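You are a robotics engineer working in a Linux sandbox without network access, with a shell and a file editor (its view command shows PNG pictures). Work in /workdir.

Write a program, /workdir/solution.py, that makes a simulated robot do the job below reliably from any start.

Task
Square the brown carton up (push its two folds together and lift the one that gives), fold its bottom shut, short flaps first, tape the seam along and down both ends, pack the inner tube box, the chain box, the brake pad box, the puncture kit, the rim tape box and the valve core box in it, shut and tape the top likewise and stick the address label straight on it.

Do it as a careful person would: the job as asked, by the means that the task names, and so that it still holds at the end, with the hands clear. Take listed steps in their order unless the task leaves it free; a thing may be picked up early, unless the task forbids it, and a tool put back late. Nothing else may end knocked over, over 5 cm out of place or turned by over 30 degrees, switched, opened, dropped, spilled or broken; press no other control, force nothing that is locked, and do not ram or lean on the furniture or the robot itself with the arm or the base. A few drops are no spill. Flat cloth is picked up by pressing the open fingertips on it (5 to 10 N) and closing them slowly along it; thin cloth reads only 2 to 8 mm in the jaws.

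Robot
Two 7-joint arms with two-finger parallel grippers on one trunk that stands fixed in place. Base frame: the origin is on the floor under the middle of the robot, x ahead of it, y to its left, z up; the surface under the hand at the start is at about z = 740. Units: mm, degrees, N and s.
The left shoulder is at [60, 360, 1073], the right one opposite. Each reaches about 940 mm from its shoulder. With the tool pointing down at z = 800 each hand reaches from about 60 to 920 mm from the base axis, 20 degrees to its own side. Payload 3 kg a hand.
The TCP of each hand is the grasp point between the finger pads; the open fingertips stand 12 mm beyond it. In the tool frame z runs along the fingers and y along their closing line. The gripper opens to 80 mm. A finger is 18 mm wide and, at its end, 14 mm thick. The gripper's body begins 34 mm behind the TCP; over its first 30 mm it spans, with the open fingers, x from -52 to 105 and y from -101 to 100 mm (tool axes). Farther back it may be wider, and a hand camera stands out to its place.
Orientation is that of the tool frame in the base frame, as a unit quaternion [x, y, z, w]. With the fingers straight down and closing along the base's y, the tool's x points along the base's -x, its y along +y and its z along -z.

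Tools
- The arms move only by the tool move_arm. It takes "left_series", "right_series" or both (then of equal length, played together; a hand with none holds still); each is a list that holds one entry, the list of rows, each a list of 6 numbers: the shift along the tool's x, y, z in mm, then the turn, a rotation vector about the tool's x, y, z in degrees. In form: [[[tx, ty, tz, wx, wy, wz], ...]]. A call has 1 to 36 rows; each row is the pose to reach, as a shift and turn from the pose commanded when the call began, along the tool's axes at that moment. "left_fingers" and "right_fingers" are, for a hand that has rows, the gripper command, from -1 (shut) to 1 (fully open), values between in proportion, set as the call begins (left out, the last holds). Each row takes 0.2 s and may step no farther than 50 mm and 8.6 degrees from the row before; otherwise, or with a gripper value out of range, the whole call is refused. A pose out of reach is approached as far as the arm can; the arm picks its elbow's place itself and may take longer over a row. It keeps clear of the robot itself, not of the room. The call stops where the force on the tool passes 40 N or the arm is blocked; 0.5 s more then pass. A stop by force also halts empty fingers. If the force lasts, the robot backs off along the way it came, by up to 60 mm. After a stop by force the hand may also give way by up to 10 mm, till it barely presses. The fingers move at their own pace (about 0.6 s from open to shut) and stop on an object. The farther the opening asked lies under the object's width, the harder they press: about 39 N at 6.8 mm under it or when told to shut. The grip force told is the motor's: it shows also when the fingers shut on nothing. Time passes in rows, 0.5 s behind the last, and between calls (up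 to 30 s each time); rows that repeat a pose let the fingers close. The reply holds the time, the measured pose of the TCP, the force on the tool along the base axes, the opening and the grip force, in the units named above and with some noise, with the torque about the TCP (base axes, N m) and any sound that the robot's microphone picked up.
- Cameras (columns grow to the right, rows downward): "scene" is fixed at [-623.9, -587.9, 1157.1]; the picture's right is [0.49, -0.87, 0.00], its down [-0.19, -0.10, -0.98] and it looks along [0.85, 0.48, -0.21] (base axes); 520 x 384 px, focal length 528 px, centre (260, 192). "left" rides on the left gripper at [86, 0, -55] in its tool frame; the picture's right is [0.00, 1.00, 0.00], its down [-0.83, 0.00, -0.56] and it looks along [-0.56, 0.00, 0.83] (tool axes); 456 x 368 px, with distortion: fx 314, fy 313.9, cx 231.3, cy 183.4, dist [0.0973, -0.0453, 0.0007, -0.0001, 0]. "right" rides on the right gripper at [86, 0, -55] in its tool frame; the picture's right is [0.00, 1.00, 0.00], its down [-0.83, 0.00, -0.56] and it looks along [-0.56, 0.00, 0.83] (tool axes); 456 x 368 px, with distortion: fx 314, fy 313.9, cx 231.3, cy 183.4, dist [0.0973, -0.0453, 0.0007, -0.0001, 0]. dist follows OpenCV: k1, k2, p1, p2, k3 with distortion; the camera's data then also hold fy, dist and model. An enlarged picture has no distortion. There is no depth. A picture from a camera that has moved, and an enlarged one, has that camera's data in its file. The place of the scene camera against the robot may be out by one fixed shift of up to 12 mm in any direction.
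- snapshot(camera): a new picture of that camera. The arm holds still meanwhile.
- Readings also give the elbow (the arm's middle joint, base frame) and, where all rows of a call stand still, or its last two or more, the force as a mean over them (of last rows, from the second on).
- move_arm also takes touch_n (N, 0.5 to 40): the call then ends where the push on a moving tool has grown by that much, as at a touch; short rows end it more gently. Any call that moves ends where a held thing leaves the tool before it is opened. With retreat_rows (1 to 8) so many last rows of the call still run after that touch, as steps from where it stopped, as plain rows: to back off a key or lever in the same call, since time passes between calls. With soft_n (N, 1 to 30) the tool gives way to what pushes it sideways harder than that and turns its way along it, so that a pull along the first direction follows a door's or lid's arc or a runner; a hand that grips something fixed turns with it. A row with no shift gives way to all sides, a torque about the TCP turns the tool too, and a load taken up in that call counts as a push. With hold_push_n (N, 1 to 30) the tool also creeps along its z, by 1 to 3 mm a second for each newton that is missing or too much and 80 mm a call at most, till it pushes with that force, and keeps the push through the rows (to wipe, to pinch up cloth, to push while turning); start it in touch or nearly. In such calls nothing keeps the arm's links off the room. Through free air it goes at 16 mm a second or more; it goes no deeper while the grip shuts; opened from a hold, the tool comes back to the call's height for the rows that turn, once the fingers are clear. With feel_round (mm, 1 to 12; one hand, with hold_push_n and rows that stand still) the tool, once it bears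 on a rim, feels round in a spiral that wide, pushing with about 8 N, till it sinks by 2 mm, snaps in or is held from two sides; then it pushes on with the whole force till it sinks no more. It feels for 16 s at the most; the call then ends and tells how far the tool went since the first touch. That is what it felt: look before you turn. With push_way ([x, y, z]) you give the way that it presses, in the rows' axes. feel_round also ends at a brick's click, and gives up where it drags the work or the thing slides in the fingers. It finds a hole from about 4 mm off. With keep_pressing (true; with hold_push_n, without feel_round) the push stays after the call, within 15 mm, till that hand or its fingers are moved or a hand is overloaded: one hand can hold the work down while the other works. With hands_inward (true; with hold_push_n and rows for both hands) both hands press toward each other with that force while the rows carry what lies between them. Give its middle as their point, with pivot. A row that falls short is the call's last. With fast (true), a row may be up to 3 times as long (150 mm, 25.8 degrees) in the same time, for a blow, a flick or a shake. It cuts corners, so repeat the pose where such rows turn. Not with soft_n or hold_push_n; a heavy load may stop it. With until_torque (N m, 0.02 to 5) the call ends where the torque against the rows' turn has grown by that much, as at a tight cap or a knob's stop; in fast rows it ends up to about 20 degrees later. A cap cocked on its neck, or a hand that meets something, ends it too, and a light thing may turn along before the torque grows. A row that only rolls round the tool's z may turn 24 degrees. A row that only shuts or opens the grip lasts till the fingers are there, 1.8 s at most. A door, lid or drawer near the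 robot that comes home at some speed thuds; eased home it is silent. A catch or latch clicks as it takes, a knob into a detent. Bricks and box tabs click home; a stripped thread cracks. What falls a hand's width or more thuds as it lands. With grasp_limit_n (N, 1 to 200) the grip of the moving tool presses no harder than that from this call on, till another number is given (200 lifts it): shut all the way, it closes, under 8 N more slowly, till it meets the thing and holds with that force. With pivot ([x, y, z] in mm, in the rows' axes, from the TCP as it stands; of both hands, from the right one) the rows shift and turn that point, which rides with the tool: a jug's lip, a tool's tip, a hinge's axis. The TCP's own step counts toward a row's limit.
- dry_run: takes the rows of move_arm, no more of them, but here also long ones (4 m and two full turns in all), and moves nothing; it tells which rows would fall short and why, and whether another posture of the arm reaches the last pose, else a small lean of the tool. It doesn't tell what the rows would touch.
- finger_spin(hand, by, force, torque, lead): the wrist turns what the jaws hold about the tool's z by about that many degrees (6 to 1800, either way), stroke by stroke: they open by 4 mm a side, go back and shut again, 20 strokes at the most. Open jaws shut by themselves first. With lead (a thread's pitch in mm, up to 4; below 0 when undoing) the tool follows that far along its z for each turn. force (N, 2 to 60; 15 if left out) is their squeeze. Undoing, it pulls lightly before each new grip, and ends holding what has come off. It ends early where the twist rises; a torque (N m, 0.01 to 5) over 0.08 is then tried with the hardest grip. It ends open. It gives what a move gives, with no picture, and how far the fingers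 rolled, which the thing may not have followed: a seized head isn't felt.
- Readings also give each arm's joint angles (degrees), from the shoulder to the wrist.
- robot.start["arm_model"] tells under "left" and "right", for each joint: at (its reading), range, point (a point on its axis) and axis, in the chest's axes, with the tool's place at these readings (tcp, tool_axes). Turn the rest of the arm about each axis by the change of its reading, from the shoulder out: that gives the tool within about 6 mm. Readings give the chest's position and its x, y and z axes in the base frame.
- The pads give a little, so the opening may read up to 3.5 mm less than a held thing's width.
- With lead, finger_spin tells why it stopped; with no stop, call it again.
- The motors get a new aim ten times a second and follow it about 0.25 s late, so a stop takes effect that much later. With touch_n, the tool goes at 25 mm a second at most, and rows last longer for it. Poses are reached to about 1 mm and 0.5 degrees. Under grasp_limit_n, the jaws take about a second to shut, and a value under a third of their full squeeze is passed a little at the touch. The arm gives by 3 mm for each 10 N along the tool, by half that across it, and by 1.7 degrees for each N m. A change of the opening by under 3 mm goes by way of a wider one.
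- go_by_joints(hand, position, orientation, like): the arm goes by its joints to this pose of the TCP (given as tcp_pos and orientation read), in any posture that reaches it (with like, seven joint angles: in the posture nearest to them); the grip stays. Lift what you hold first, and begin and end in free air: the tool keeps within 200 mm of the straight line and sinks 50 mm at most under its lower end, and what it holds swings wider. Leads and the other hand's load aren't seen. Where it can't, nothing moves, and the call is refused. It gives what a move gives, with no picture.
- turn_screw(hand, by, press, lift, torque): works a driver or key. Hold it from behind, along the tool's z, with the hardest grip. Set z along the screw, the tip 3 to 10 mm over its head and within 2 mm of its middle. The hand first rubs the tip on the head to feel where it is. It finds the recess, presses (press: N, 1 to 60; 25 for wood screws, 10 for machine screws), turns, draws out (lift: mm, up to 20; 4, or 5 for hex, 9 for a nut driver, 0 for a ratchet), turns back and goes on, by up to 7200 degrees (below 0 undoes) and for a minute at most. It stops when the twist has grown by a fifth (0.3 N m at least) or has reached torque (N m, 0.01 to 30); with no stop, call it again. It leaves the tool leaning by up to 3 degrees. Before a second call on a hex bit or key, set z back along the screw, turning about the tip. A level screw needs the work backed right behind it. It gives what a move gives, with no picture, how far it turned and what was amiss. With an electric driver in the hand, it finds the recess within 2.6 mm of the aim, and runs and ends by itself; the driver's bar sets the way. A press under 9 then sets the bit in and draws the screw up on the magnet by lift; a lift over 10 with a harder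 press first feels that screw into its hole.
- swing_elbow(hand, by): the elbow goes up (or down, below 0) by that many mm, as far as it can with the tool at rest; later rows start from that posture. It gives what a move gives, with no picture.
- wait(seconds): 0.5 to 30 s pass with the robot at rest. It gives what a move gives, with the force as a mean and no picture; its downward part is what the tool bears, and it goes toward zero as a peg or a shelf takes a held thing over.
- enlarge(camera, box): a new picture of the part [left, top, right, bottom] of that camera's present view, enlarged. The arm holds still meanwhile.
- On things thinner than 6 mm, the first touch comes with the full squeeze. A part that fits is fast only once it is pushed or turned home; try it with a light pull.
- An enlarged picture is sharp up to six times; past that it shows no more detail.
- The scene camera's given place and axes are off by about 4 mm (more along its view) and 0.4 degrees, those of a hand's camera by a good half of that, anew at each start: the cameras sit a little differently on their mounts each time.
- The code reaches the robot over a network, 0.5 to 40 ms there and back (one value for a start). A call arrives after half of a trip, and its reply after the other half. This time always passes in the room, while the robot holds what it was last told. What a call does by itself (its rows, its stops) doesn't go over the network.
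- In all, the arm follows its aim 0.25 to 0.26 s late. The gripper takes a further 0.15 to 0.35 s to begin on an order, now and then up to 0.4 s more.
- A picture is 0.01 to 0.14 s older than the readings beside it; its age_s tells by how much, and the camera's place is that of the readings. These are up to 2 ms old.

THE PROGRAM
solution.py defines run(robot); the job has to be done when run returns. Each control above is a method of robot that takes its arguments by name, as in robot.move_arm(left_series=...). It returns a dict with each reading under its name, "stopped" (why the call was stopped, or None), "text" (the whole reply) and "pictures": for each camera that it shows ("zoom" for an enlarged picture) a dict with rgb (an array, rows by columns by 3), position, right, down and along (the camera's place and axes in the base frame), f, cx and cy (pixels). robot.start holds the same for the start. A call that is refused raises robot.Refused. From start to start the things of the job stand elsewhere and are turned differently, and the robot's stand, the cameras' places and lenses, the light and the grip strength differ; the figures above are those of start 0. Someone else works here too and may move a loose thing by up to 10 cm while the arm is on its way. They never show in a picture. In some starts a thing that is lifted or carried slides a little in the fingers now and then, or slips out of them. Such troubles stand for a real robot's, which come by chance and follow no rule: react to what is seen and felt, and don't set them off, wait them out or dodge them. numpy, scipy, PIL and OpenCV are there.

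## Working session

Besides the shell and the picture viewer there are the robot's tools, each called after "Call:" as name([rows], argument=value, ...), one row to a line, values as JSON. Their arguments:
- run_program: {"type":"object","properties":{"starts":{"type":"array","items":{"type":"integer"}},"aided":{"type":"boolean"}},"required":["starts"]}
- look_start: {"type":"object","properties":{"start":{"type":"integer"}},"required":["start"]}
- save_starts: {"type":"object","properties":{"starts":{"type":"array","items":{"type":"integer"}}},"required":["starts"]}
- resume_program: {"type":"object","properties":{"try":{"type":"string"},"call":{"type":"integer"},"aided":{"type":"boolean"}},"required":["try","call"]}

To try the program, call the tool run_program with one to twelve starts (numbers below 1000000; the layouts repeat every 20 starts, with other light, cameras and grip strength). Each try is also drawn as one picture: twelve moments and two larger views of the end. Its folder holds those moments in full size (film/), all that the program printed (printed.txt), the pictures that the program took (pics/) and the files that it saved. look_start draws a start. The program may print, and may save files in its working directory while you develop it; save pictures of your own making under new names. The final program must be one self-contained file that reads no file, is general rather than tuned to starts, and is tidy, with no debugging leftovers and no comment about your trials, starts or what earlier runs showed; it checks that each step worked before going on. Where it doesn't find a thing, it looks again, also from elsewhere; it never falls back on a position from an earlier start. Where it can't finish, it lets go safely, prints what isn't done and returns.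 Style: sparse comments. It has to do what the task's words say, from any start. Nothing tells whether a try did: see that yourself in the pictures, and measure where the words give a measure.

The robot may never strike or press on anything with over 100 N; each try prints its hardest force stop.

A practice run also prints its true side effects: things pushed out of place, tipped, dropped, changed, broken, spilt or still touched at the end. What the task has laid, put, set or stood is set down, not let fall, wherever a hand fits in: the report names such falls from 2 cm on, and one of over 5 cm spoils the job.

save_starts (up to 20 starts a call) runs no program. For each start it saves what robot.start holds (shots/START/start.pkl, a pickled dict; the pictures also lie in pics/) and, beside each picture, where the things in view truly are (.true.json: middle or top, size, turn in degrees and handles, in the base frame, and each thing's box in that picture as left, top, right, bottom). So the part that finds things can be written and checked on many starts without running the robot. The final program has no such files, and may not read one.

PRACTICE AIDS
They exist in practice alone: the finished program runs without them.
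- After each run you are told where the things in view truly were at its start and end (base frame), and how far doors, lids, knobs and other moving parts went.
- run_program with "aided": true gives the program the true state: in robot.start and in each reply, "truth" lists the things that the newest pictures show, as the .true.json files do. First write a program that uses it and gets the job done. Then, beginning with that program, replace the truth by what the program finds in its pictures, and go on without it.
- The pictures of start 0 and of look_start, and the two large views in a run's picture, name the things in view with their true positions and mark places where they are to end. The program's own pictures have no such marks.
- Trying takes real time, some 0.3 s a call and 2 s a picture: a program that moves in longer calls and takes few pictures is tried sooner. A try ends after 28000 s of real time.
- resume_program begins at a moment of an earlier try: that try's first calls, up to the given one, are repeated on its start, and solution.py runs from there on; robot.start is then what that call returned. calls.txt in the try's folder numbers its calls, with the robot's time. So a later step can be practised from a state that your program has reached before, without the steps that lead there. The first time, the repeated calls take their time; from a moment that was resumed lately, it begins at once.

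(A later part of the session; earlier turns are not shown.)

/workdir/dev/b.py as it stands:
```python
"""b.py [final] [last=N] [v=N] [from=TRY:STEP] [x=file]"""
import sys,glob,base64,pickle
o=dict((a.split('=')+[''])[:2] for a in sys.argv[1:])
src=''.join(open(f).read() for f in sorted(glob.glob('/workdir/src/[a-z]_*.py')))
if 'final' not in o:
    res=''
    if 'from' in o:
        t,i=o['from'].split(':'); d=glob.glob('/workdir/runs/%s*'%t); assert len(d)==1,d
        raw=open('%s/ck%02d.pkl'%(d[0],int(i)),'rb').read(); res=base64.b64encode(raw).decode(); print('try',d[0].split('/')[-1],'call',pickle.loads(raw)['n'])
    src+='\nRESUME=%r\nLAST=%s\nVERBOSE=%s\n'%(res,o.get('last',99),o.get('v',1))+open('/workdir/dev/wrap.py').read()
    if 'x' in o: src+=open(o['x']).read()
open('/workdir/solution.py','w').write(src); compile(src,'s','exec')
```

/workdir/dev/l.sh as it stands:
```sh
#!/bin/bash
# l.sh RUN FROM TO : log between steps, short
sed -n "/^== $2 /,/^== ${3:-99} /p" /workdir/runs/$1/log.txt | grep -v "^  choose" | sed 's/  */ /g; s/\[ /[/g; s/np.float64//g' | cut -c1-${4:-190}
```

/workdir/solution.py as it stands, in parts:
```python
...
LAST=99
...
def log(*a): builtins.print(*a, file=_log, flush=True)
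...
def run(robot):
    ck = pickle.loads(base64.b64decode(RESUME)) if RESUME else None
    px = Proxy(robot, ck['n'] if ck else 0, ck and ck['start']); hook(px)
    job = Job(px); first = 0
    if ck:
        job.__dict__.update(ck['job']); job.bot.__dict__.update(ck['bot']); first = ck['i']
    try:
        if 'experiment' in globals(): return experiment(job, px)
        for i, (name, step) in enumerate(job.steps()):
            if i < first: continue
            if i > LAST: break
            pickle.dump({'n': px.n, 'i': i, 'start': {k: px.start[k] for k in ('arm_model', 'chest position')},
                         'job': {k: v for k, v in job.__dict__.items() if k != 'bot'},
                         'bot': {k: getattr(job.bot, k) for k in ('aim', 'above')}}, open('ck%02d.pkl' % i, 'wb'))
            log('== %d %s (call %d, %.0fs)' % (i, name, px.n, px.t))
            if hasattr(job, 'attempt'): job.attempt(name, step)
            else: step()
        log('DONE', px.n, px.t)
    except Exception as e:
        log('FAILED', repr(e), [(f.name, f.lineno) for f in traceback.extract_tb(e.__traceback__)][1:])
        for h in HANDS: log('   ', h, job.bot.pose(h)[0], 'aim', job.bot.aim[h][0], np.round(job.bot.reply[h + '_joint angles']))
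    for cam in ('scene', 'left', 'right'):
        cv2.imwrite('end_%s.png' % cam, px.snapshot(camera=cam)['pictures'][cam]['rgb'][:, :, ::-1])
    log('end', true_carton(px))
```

```bash
cd /workdir; grep -E "find_carton|^==|STOP|stopped in row . \(left hand\): the force on the tool passed" runs/067_start24/log.txt | sed -n '/== 9/,$p' | sed 's/  */ /g' | cut -c1-140 | head -24;  dev/l.sh 067_start24 9 15 150 | grep -A7 "g3[0-9] *$\|g4[0-9] *$" | grep -E "stopped|\[.*,.*\]" | head -30
```

```text
== 9 pack the puncture kit (call 246, 412s)
 261 move 440s l [414 54 831] F[ 0.2 -1.6 3.6] g40 [1, 17, 36, 144, 25, 22, 10] r [ 430 -402 1081] F[0.3 0.9 0.6] g80 [-6, -32, -1, 148, 0, 
PRINT pack the puncture kit: stopped in row 4 (left hand): the force on the tool passed its limit at 40 N (the readings are from after the s
 274 find_carton [339.8 91.2 94.8 0.3 -68. -66.7 -60.2 -61.2] err [-1.7 0.6] -0.2 | C[417.0, 96.0, 792.0] y-85.0 t90 btf=-65.5 ftf=-63.6 ltf
== 10 pack the rim tape box (call 291, 491s)
== 11 pack the valve core box (call 307, 515s)
== 12 pack the brake pad box (call 323, 540s)
== 13 pack the inner tube box (call 339, 559s)
 355 find_carton [339.2 91.4 94.9 0.2 -68.1 -66.9 -62.5 -59. ] err [-1.8 -0.8] -0.1 | C[415.0, 96.0, 792.0] y-85.0 t90 btf=-66.3 bw=90.1 ftf
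== 14 pack the chain box (call 373, 606s)
== 15 look at the carton (call 389, 629s)
 392 find_carton [338.6 91.1 95. 0.2 -69.1 -67.4 -63.5 -59.8] err [-1.8 -0.2] 0.0 | C[415.0, 96.0, 792.0] y-85.0 t90 btf=-66.2 bw=90.1 ftf=-
== 16 fold the short top flaps (call 392, 632s)
 403 find_carton [338.9 91.1 94.9 0.2 -68.6 -66.9 -62.8 -58.7] err [-1.6 -0.5] -0.1 | C[415.0, 96.0, 792.0] y-85.0 t90 btf=-66.2 bw=90.1 ftf
 416 find_carton [338.8 91.3 94.9 0.2 -69. -67.2 -63.4 -59.4] err [-1.9 -0.4] -0.1 | C[415.0, 96.0, 792.0] y-85.0 t90 btf=-66.2 bw=90.1 ftf=
 429 find_carton [338.8 91.3 94.9 0.2 -68.8 -67.1 -63.4 -58.8] err [-1.8 -0.5] -0.1 | C[415.0, 96.0, 792.0] y-85.0 t90 btf=-66.2 bw=90.1 ftf
 442 find_carton [338.9 91.3 94.9 0.2 -69.1 -67.2 -63.3 -59.1] err [-1.8 -0.5] -0.1 | C[415.0, 96.0, 792.0] y-85.0 t90 btf=-66.2 bw=90.1 ftf
 455 find_carton [339. 91.2 95. 0.3 -68.4 -67.1 -63.1 -58.8] err [-1.9 -0.6] -0.0 | C[415.0, 96.0, 792.0] y-85.0 t90 btf=-66.2 bw=90.1 ftf=-
 258 move 436s l [476 86 966] F[-1. 0.3 -0.1] g39 [-6, 0, 36, 135, 18, 46, -57] 
 261 move 440s l [414 54 831] F[0.2 -1.6 3.6] g40 [1, 17, 36, 144, 25, 22, 10] r [430 -402 1081] F[0.3 0.9 0.6] g80 [-6, -32, -1, 148, 0, 64, -6] stop
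PRINT pack the puncture kit: stopped in row 4 (left hand): the force on the tool passed its limit at 40 N (the readings are from after the stop); the 
 264 move 449s l [561 134 960] F[-0.1 0.1 0.3] g40 [-8, 11, 32, 123, -2, 50, -144] 
 268 move 455s l [623 169 765] F[0.1 0.2 0.2] g40 [-8, 43, 27, 111, -36, 38, -198] r [430 -402 1101] F[0.6 0.6 -0.6] g80 [-6, -33, -1, 146, 0, 67, -6]
 271 move 463s l [405 267 1108] F[-0.5 -0.2 0. ] g80 [-24, -44, 32, 146, 25, 74, -97] r [403 -65 1105] F[-0.6 -1.2 0. ] g80 [28, -19, 12, 134, 6, 64, 
 272 go_b 465s l [403 266 1106] F[-0.2 0.4 -1.3] g80 [15, -37, 0, 148, 2, 68, -76] 
 274 find_carton [339.8 91.2 94.8 0.3 -68. -66.7 -60.2 -61.2] err [-1.7 0.6] -0.2 | C[417.0, 96.0, 792.0] y-85.0 t90 btf=-65.5 ftf=-63.6 ltf=-64.2 lw=
 275 move 469s r [428 -401 1081] F[0.6 0.7 0.1] g80 [-5, -32, -1, 149, -1, 64, -6] 
 286 move 484s l [355 46 974] F[0.1 0.2 -1. ] g39 [26, -14, 17, 152, 36, 40, 19] 
 289 move 487s l [354 44 788] F[0.3 0.9 -0.5] g39 [28, 19, 20, 147, 63, 12, -11] r [428 -401 1081] F[0. 0.9 -0.3] g80 [-5, -32, -1, 148, -1, 64, -6] s
 292 move 494s l [608 288 960] F[-0.1 -0.5 -0.3] g66 [10, 18, -1, 110, -6, 70, -16] 
 302 move 508s l [323 40 978] F[-0.3 0.2 0.2] g48 [27, -16, 16, 152, 44, 48, 12] 
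 305 move 512s l [323 40 787] F[-0.6 0.5 0.9] g48 [29, 18, 19, 148, 67, 22, -16] r [428 -401 1081] F[0.2 0.1 -0.3] g80 [-5, -32, -1, 148, -1, 64, -6] 
 308 move 519s l [709 463 958] F[0.1 0.8 -0.2] g49 [-2, 37, -8, 80, -1, 81, -18] 
 318 move 532s l [315 135 977] F[-0.2 0.1 -0.3] g33 [27, -14, 15, 145, 2, 73, 48] 
 321 move 536s l [316 133 788] F[0.6 -0.3 0.2] g33 [29, 16, 12, 148, -7, 42, 55] r [429 -401 1081] F[0.9 0.3 0.2] g80 [-5, -32, -1, 148, -1, 64, -6] s
 324 move 543s l [486 379 959] F[-0.5 0.7 0.7] g52 [10, -10, -13, 148, -3, 44, 6] 
 334 move 554s l [344 136 972] F[0.6 -0.5 -0.4] g36 [25, -14, 16, 146, -4, 66, 48] 
 337 move 556s l [344 136 805] F[0.1 0.1 1.1] g36 [24, 12, 15, 150, -17, 39, 60] r [429 -401 1081] F[0.5 0.3 0.5] g80 [-5, -32, -1, 148, -1, 64, -6] s
```

View /workdir/runs/067_start24/film.png

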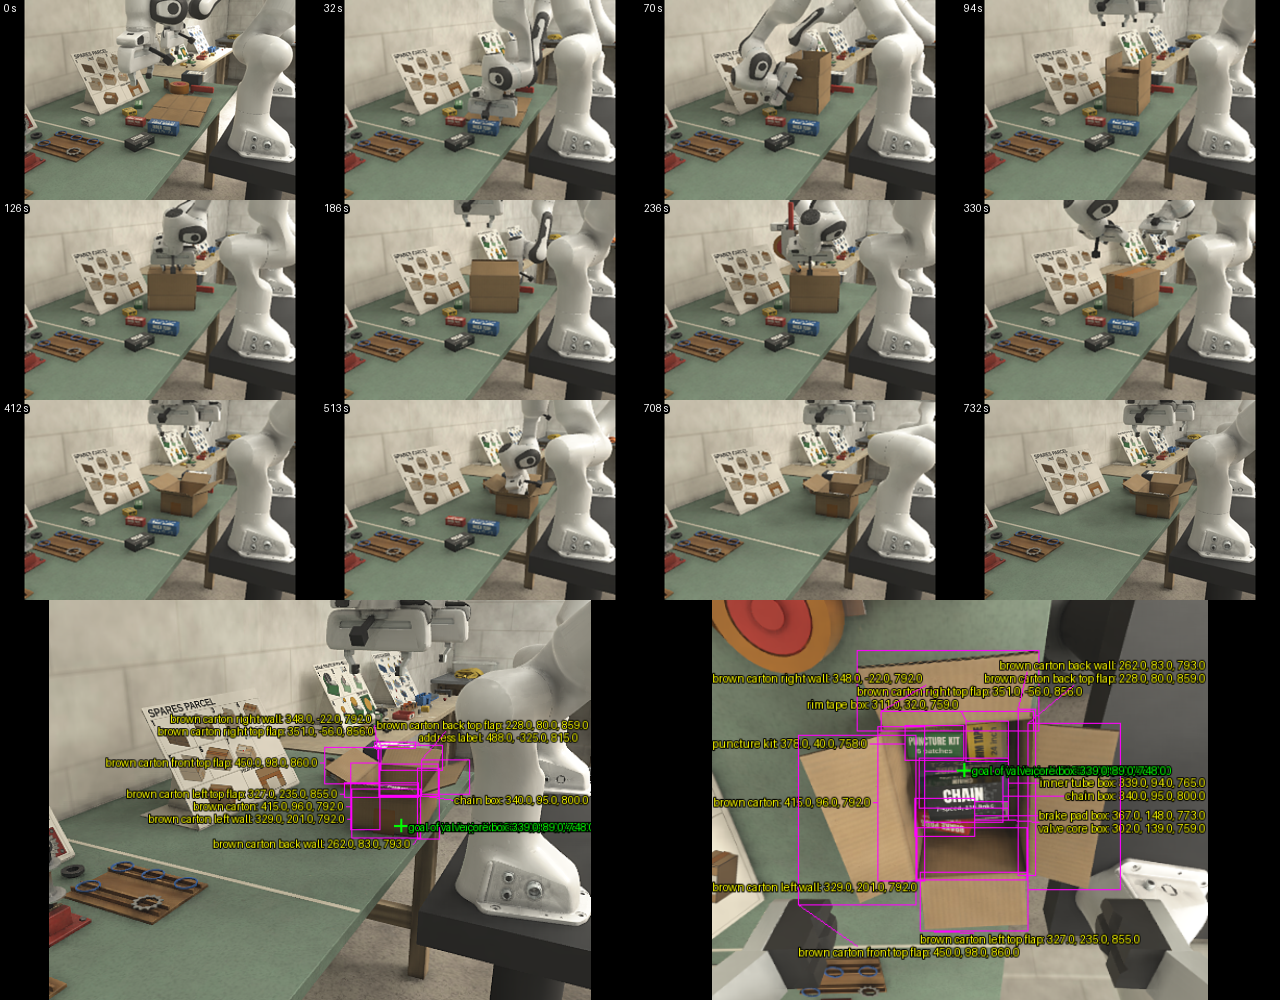

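```bash
cd /workdir; python3 dev/b.py last=1; python3 - <<'E'
s=open('/workdir/solution.py').read()
s=s.replace("            if i > LAST: break\n","").replace("            log('== %d %s","            if i > 0: break\n            log('== %d %s")
open('/workdir/solution.py','w').write(s)
E
```

```text
(no output)
```

Call:
run_program(starts=[35,36,37,38,39], aided=true)

```text
start 35: the program ran to its end; ended at 16 s after 13 calls; force stops 0; side effects: none; picture: runs/068_start35/film.png
truly, at the start (base frame, mm): brown carton middle [425.0, 29.0, 742.0], turned -78.0 degrees; inner tube box middle [499.0, 228.0, 761.0], turned -161.0 degrees; brown carton inside top [381.0, 19.0, 818.0], turned -78.0 degrees; chain box middle [469.0, 378.0, 754.0], turned 1.0 degrees; brake pad box middle [693.0, 265.0, 755.0], turned 96.0 degrees; puncture kit middle [678.0, -1.0, 751.0], turned -36.0 degrees; rim tape box middle [673.0, 110.0, 752.0], turned 51.0 degrees; valve core box middle [617.0, 312.0, 752.0], turned 108.0 degrees; address label middle [402.0, -470.0, 815.0], turned -79.0 degrees; leaflet middle [881.0, -40.0, 873.0], turned -76.0 degrees; brown carton back top flap middle [543.0, -100.0, 751.0], turned to 0.0 degrees (shut 90.0, open 0.0); red tape gun middle [472.0, -293.0, 769.0], turned 4.0 degrees; sprocket spacer middle [603.0, 455.0, 755.0], turned -90.0 degrees; brown carton left top flap middle [501.0, 81.0, 748.0], turned to 0.0 degrees (shut 90.0, open 0.0); brown carton back wall middle [456.0, -118.0, 751.0], turned to 178.0 degrees (shut 90.0, open 0.0); brown carton left wall middle [418.0, 63.0, 748.0], turned to 2.0 degrees (shut 90.0, open 0.0)
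truly, at the end (base frame, mm): inner tube box middle [499.0, 228.0, 761.0], turned -161.0 degrees; brown carton inside top [381.0, 19.0, 818.0], turned -78.0 degrees; chain box middle [469.0, 378.0, 754.0], turned 1.0 degrees; brake pad box middle [693.0, 265.0, 755.0], turned 96.0 degrees; puncture kit middle [678.0, -1.0, 751.0], turned -36.0 degrees; rim tape box middle [673.0, 110.0, 752.0], turned 51.0 degrees; valve core box middle [617.0, 312.0, 752.0], turned 108.0 degrees; address label middle [402.0, -470.0, 815.0], turned -79.0 degrees; red tape gun middle [472.0, -293.0, 769.0], turned 4.0 degrees; brown carton left bottom flap middle [334.0, 45.0, 748.0], turned to 0.0 degrees (shut 90.0, open 0.0); brown carton left wall middle [418.0, 63.0, 748.0], turned to 2.0 degrees (shut 90.0, open 0.0); label feeder middle [427.0, -466.0, 777.0], turned -79.0 degrees; brown carton front bottom flap middle [338.0, 10.0, 742.0], turned to 0.0 degrees (shut 90.0, open 0.0); brown carton right top flap middle [546.0, -135.0, 744.0], turned to -0.0 degrees (shut 90.0, open 0.0); brown carton right wall middle [463.0, -153.0, 744.0], turned to 2.0 degrees (shut 90.0, open 0.0); brown carton left top flap middle [501.0, 81.0, 748.0], turned to 0.0 degrees (shut 90.0, open 0.0)
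truly, parts that move: brown carton back top flap turns from 90 (shut) to 0 (open) degrees: 0 at the start, 0 to 0 on the way, 0 at the end; brown carton left top flap turns from 90 (shut) to 0 (open) degrees: 0 at the start, 0 to 0 on the way, 0 at the end; brown carton back wall turns from 90 (shut) to 0 (open) degrees: 178 at the start, 178 to 178 on the way, 178 at the end; brown carton left wall turns from 90 (shut) to 0 (open) degrees: 2 at the start, 2 to 2 on the way, 2 at the end; brown carton right bottom flap turns from 90 (shut) to 0 (open) degrees: -0 at the start, -0 to -0 on the way, -0 at the end; brown carton back bottom flap turns from 90 (shut) to 0 (open) degrees: 0 at the start, 0 to 0 on the way, 0 at the end; brown carton right top flap turns from 90 (shut) to 0 (open) degrees: -0 at the start, -0 to -0 on the way, -0 at the end; brown carton right wall turns from 90 (shut) to 0 (open) degrees: 2 at the start, 2 to 2 on the way, 2 at the end

start 36: the program ran to its end; ended at 17 s after 13 calls; force stops 0; side effects: none; picture: runs/068_start36/film.png
truly, at the start (base frame, mm): brown carton middle [614.0, 18.0, 742.0], turned -92.0 degrees; inner tube box middle [579.0, 225.0, 761.0], turned 163.0 degrees; brown carton inside top [570.0, 20.0, 818.0], turned -92.0 degrees; chain box middle [540.0, 366.0, 754.0], turned -18.0 degrees; brake pad box middle [724.0, 203.0, 755.0], turned -64.0 degrees; puncture kit middle [638.0, 343.0, 751.0], turned 93.0 degrees; rim tape box middle [803.0, 113.0, 752.0], turned -85.0 degrees; valve core box middle [830.0, 219.0, 752.0], turned 37.0 degrees; address label middle [647.0, -467.0, 815.0], turned -96.0 degrees; brown carton back top flap middle [697.0, -135.0, 751.0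], turned to 0.0 degrees (shut 90.0, open 0.0); brown carton back wall middle [609.0, -132.0, 751.0], turned to 178.0 degrees (shut 90.0, open 0.0); red tape gun middle [664.0, -303.0, 769.0], turned -5.0 degrees; brown carton back bottom flap middle [520.0, -128.0, 751.0], turned to 0.0 degrees (shut 90.0, open 0.0); brown carton front top flap middle [703.0, 15.0, 742.0], turned to 0.0 degrees (shut 90.0, open 0.0); brown carton left top flap middle [701.0, 50.0, 748.0], turned to 0.0 degrees (shut 90.0, open 0.0); brown carton left wall middle [616.0, 53.0, 748.0], turned to 2.0 degrees (shut 90.0, open 0.0)
truly, at the end (base frame, mm): brown carton middle [614.0, 18.0, 742.0], turned -92.0 degrees; inner tube box middle [579.0, 225.0, 761.0], turned 163.0 degrees; brown carton inside top [570.0, 20.0, 818.0], turned -92.0 degrees; chain box middle [540.0, 366.0, 754.0], turned -18.0 degrees; brake pad box middle [724.0, 203.0, 755.0], turned -64.0 degrees; puncture kit middle [638.0, 343.0, 751.0], turned 93.0 degrees; rim tape box middle [803.0, 113.0, 752.0], turned -85.0 degrees; valve core box middle [830.0, 219.0, 752.0], turned 37.0 degrees; address label middle [647.0, -467.0, 815.0], turned -96.0 degrees; red tape gun middle [664.0, -303.0, 769.0], turned -5.0 degrees; brown carton right bottom flap middle [522.0, -163.0, 744.0], turned to -0.0 degrees (shut 90.0, open 0.0); brown carton right wall middle [607.0, -167.0, 744.0], turned to 2.0 degrees (shut 90.0, open 0.0); label feeder middle [673.0, -470.0, 777.0], turned -96.0 degrees; brown carton back bottom flap middle [520.0, -128.0, 751.0], turned to 0.0 degrees (shut 90.0, open 0.0); brown carton back wall middle [609.0, -132.0, 751.0], turned to 178.0 degrees (shut 90.0, open 0.0); brown carton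 left bottom flap middle [531.0, 57.0, 748.0], turned to 0.0 degrees (shut 90.0, open 0.0)
truly, parts that move: brown carton back top flap turns from 90 (shut) to 0 (open) degrees: 0 at the start, 0 to 0 on the way, 0 at the end; brown carton back wall turns from 90 (shut) to 0 (open) degrees: 178 at the start, 178 to 178 on the way, 178 at the end; brown carton back bottom flap turns from 90 (shut) to 0 (open) degrees: 0 at the start, 0 to 0 on the way, 0 at the end; brown carton front top flap turns from 90 (shut) to 0 (open) degrees: 0 at the start, 0 to 0 on the way, 0 at the end; brown carton left top flap turns from 90 (shut) to 0 (open) degrees: 0 at the start, 0 to 0 on the way, 0 at the end; brown carton left wall turns from 90 (shut) to 0 (open) degrees: 2 at the start, 2 to 2 on the way, 2 at the end; brown carton right bottom flap turns from 90 (shut) to 0 (open) degrees: -0 at the start, -0 to -0 on the way, -0 at the end; brown carton right wall turns from 90 (shut) to 0 (open) degrees: 2 at the start, 2 to 2 on the way, 2 at the end

start 37: the program ran to its end; ended at 15 s after 13 calls; force stops 0; side effects: none; picture: runs/068_start37/film.png
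truly, at the start (base frame, mm): brown carton middle [494.0, 114.0, 742.0], turned -94.0 degrees; inner tube box middle [506.0, 412.0, 761.0], turned 74.0 degrees; brown carton inside top [449.0, 117.0, 818.0], turned -94.0 degrees; chain box middle [378.0, 412.0, 754.0], turned -131.0 degrees; brake pad box middle [405.0, 295.0, 755.0], turned -66.0 degrees; puncture kit middle [636.0, 325.0, 751.0], turned 147.0 degrees; rim tape box middle [701.0, 116.0, 752.0], turned -53.0 degrees; valve core box middle [729.0, 320.0, 752.0], turned -17.0 degrees; address label middle [509.0, -413.0, 815.0], turned -75.0 degrees; brown carton back wall middle [484.0, -36.0, 751.0], turned to 178.0 degrees (shut 90.0, open 0.0); brown carton back bottom flap middle [396.0, -30.0, 751.0], turned to 0.0 degrees (shut 90.0, open 0.0); brown carton back top flap middle [573.0, -41.0, 751.0], turned to 0.0 degrees (shut 90.0, open 0.0); red tape gun middle [539.0, -227.0, 769.0], turned 7.0 degrees; brown carton front bottom flap middle [405.0, 119.0, 742.0], turned to 0.0 degrees (shut 90.0, open 0.0); brown carton front top flap middle [582.0, 108.0, 742.0], turned to 0.0 degrees (shut 90.0, open 0.0); brown carton left wall middle [496.0, 149.0, 748.0], turned to 2.0 degrees (shut 90.0, open 0.0)
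truly, at the end (base frame, mm): brown carton middle [494.0, 114.0, 742.0], turned -94.0 degrees; inner tube box middle [506.0, 412.0, 761.0], turned 74.0 degrees; brown carton inside top [449.0, 117.0, 818.0], turned -94.0 degrees; chain box middle [378.0, 412.0, 754.0], turned -131.0 degrees; brake pad box middle [405.0, 295.0, 755.0], turned -66.0 degrees; puncture kit middle [636.0, 325.0, 751.0], turned 147.0 degrees; rim tape box middle [701.0, 116.0, 752.0], turned -53.0 degrees; valve core box middle [729.0, 320.0, 752.0], turned -17.0 degrees; address label middle [509.0, -413.0, 815.0], turned -75.0 degrees; label feeder middle [534.0, -407.0, 777.0], turned -75.0 degrees; red tape gun middle [539.0, -227.0, 769.0], turned 7.0 degrees; brown carton back bottom flap middle [396.0, -30.0, 751.0], turned to 0.0 degrees (shut 90.0, open 0.0); brown carton back wall middle [484.0, -36.0, 751.0], turned to 178.0 degrees (shut 90.0, open 0.0); brown carton front bottom flap middle [405.0, 119.0, 742.0], turned to 0.0 degrees (shut 90.0, open 0.0); brown carton left bottom flap middle [411.0, 154.0, 748.0], turned to 0.0 degrees (shut 90.0, open 0.0); brown carton right wall middle [482.0, -71.0, 744.0], turned to 2.0 degrees (shut 90.0, open 0.0)
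truly, parts that move: brown carton back wall turns from 90 (shut) to 0 (open) degrees: 178 at the start, 178 to 178 on the way, 178 at the end; brown carton back bottom flap turns from 90 (shut) to 0 (open) degrees: 0 at the start, 0 to 0 on the way, 0 at the end; brown carton back top flap turns from 90 (shut) to 0 (open) degrees: 0 at the start, 0 to 0 on the way, 0 at the end; brown carton front bottom flap turns from 90 (shut) to 0 (open) degrees: 0 at the start, 0 to 0 on the way, 0 at the end; brown carton front top flap turns from 90 (shut) to 0 (open) degrees: 0 at the start, 0 to 0 on the way, 0 at the end; brown carton left wall turns from 90 (shut) to 0 (open) degrees: 2 at the start, 2 to 2 on the way, 2 at the end; brown carton left bottom flap turns from 90 (shut) to 0 (open) degrees: 0 at the start, 0 to 0 on the way, 0 at the end; brown carton left top flap turns from 90 (shut) to 0 (open) degrees: 0 at the start, 0 to 0 on the way, 0 at the end

start 38: the program ran to its end; ended at 39 s after 33 calls; force stops 0; side effects: none; picture: runs/068_start38/film.png
truly, at the start (base frame, mm): brown carton middle [606.0, 203.0, 742.0], turned -79.0 degrees; inner tube box middle [784.0, 270.0, 761.0], turned -107.0 degrees; brown carton inside top [562.0, 195.0, 818.0], turned -79.0 degrees; chain box middle [499.0, 507.0, 754.0], turned -104.0 degrees; brake pad box middle [577.0, 379.0, 755.0], turned 142.0 degrees; puncture kit middle [727.0, 404.0, 751.0], turned -47.0 degrees; rim tape box middle [829.0, 399.0, 752.0], turned -122.0 degrees; valve core box middle [726.0, 484.0, 752.0], turned -177.0 degrees; address label middle [505.0, -300.0, 815.0], turned -91.0 degrees; brown carton back bottom flap middle [547.0, 39.0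, 751.0], turned to 0.0 degrees (shut 90.0, open 0.0); brown carton right bottom flap middle [558.0, 5.0, 744.0], turned to -0.0 degrees (shut 90.0, open 0.0); brown carton back wall middle [634.0, 56.0, 751.0], turned to 178.0 degrees (shut 90.0, open 0.0); brown carton right wall middle [641.0, 21.0, 744.0], turned to 2.0 degrees (shut 90.0, open 0.0); red tape gun middle [632.0, -141.0, 769.0], turned 1.0 degrees; brown carton front bottom flap middle [519.0, 186.0, 742.0], turned to 0.0 degrees (shut 90.0, open 0.0); brown carton back top flap middle [722.0, 73.0, 751.0], turned to 0.0 degrees (shut 90.0, open 0.0)
truly, at the end (base frame, mm): inner tube box middle [784.0, 270.0, 761.0], turned -107.0 degrees; brown carton inside top [562.0, 195.0, 818.0], turned -79.0 degrees; chain box middle [499.0, 507.0, 754.0], turned -104.0 degrees; brake pad box middle [577.0, 379.0, 755.0], turned 142.0 degrees; puncture kit middle [727.0, 404.0, 751.0], turned -47.0 degrees; rim tape box middle [829.0, 399.0, 752.0], turned -122.0 degrees; valve core box middle [726.0, 484.0, 752.0], turned -177.0 degrees; address label middle [505.0, -300.0, 815.0], turned -91.0 degrees; label feeder middle [531.0, -300.0, 777.0], turned -91.0 degrees; brown carton back bottom flap middle [547.0, 39.0, 751.0], turned to 0.0 degrees (shut 90.0, open 0.0); brown carton right bottom flap middle [558.0, 5.0, 744.0], turned to -0.0 degrees (shut 90.0, open 0.0); red tape gun middle [632.0, -141.0, 769.0], turned 1.0 degrees; brown carton back wall middle [634.0, 56.0, 751.0], turned to 178.0 degrees (shut 90.0, open 0.0); brown carton right wall middle [641.0, 21.0, 744.0], turned to 2.0 degrees (shut 90.0, open 0.0)
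truly, parts that move: brown carton back bottom flap turns from 90 (shut) to 0 (open) degrees: 0 at the start, 0 to 0 on the way, 0 at the end; brown carton right bottom flap turns from 90 (shut) to 0 (open) degrees: -0 at the start, -0 to -0 on the way, -0 at the end; brown carton back wall turns from 90 (shut) to 0 (open) degrees: 178 at the start, 178 to 178 on the way, 178 at the end; brown carton right wall turns from 90 (shut) to 0 (open) degrees: 2 at the start, 2 to 2 on the way, 2 at the end; brown carton front bottom flap turns from 90 (shut) to 0 (open) degrees: 0 at the start, 0 to 0 on the way, 0 at the end; brown carton back top flap turns from 90 (shut) to 0 (open) degrees: 0 at the start, 0 to 0 on the way, 0 at the end; brown carton left bottom flap turns from 90 (shut) to 0 (open) degrees: 0 at the start, 0 to 0 on the way, 0 at the end; brown carton left wall turns from 90 (shut) to 0 (open) degrees: 2 at the start, 2 to 2 on the way, 2 at the end

start 39: the program ran to its end; ended at 14 s after 13 calls; force stops 0; side effects: none; picture: runs/068_start39/film.png
truly, at the start (base frame, mm): brown carton middle [468.0, -6.0, 742.0], turned -74.0 degrees; inner tube box middle [367.0, 181.0, 761.0], turned -21.0 degrees; brown carton inside top [425.0, -18.0, 818.0], turned -74.0 degrees; chain box middle [392.0, 328.0, 754.0], turned -167.0 degrees; brake pad box middle [490.0, 229.0, 755.0], turned -118.0 degrees; puncture kit middle [651.0, 139.0, 751.0], turned 78.0 degrees; rim tape box middle [646.0, 29.0, 752.0], turned 59.0 degrees; valve core box middle [618.0, 270.0, 752.0], turned -134.0 degrees; address label middle [500.0, -518.0, 815.0], turned -85.0 degrees; brown carton back wall middle [509.0, -150.0, 751.0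], turned to 178.0 degrees (shut 90.0, open 0.0); brown carton back top flap middle [594.0, -126.0, 751.0], turned to 0.0 degrees (shut 90.0, open 0.0); brown carton back bottom flap middle [423.0, -175.0, 751.0], turned to 0.0 degrees (shut 90.0, open 0.0); sprocket spacer middle [603.0, 405.0, 755.0], turned -90.0 degrees; sprocket spacer middle [678.0, 405.0, 755.0], turned -90.0 degrees; brown carton front top flap middle [553.0, 18.0, 742.0], turned to 0.0 degrees (shut 90.0, open 0.0); red tape gun middle [497.0, -330.0, 769.0], turned -9.0 degrees
truly, at the end (base frame, mm): brown carton middle [468.0, -6.0, 742.0], turned -74.0 degrees; inner tube box middle [367.0, 181.0, 761.0], turned -21.0 degrees; brown carton inside top [425.0, -18.0, 818.0], turned -74.0 degrees; chain box middle [392.0, 328.0, 754.0], turned -167.0 degrees; brake pad box middle [490.0, 229.0, 755.0], turned -118.0 degrees; puncture kit middle [651.0, 139.0, 751.0], turned 78.0 degrees; rim tape box middle [646.0, 29.0, 752.0], turned 59.0 degrees; valve core box middle [618.0, 270.0, 752.0], turned -134.0 degrees; address label middle [500.0, -518.0, 815.0], turned -85.0 degrees; red tape gun middle [497.0, -330.0, 769.0], turned -9.0 degrees; brown carton left bottom flap middle [376.0, 4.0, 748.0], turned to 0.0 degrees (shut 90.0, open 0.0); brown carton left wall middle [458.0, 28.0, 748.0], turned to 2.0 degrees (shut 90.0, open 0.0); brown carton front bottom flap middle [382.0, -30.0, 742.0], turned to 0.0 degrees (shut 90.0, open 0.0); brown carton back wall middle [509.0, -150.0, 751.0], turned to 178.0 degrees (shut 90.0, open 0.0); label feeder middle [525.0, -516.0, 777.0], turned -85.0 degrees; brown carton back bottom flap middle [423.0, -175.0, 751.0], turned to 0.0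 degrees (shut 90.0, open 0.0)
truly, parts that move: brown carton back wall turns from 90 (shut) to 0 (open) degrees: 178 at the start, 178 to 178 on the way, 178 at the end; brown carton back top flap turns from 90 (shut) to 0 (open) degrees: 0 at the start, 0 to 0 on the way, 0 at the end; brown carton back bottom flap turns from 90 (shut) to 0 (open) degrees: 0 at the start, 0 to 0 on the way, 0 at the end; brown carton front top flap turns from 90 (shut) to 0 (open) degrees: 0 at the start, 0 to 0 on the way, 0 at the end; brown carton left top flap turns from 90 (shut) to 0 (open) degrees: 0 at the start, 0 to 0 on the way, 0 at the end; brown carton left wall turns from 90 (shut) to 0 (open) degrees: 2 at the start, 2 to 2 on the way, 2 at the end; brown carton left bottom flap turns from 90 (shut) to 0 (open) degrees: 0 at the start, 0 to 0 on the way, 0 at the end; brown carton front bottom flap turns from 90 (shut) to 0 (open) degrees: 0 at the start, 0 to 0 on the way, 0 at the end
```

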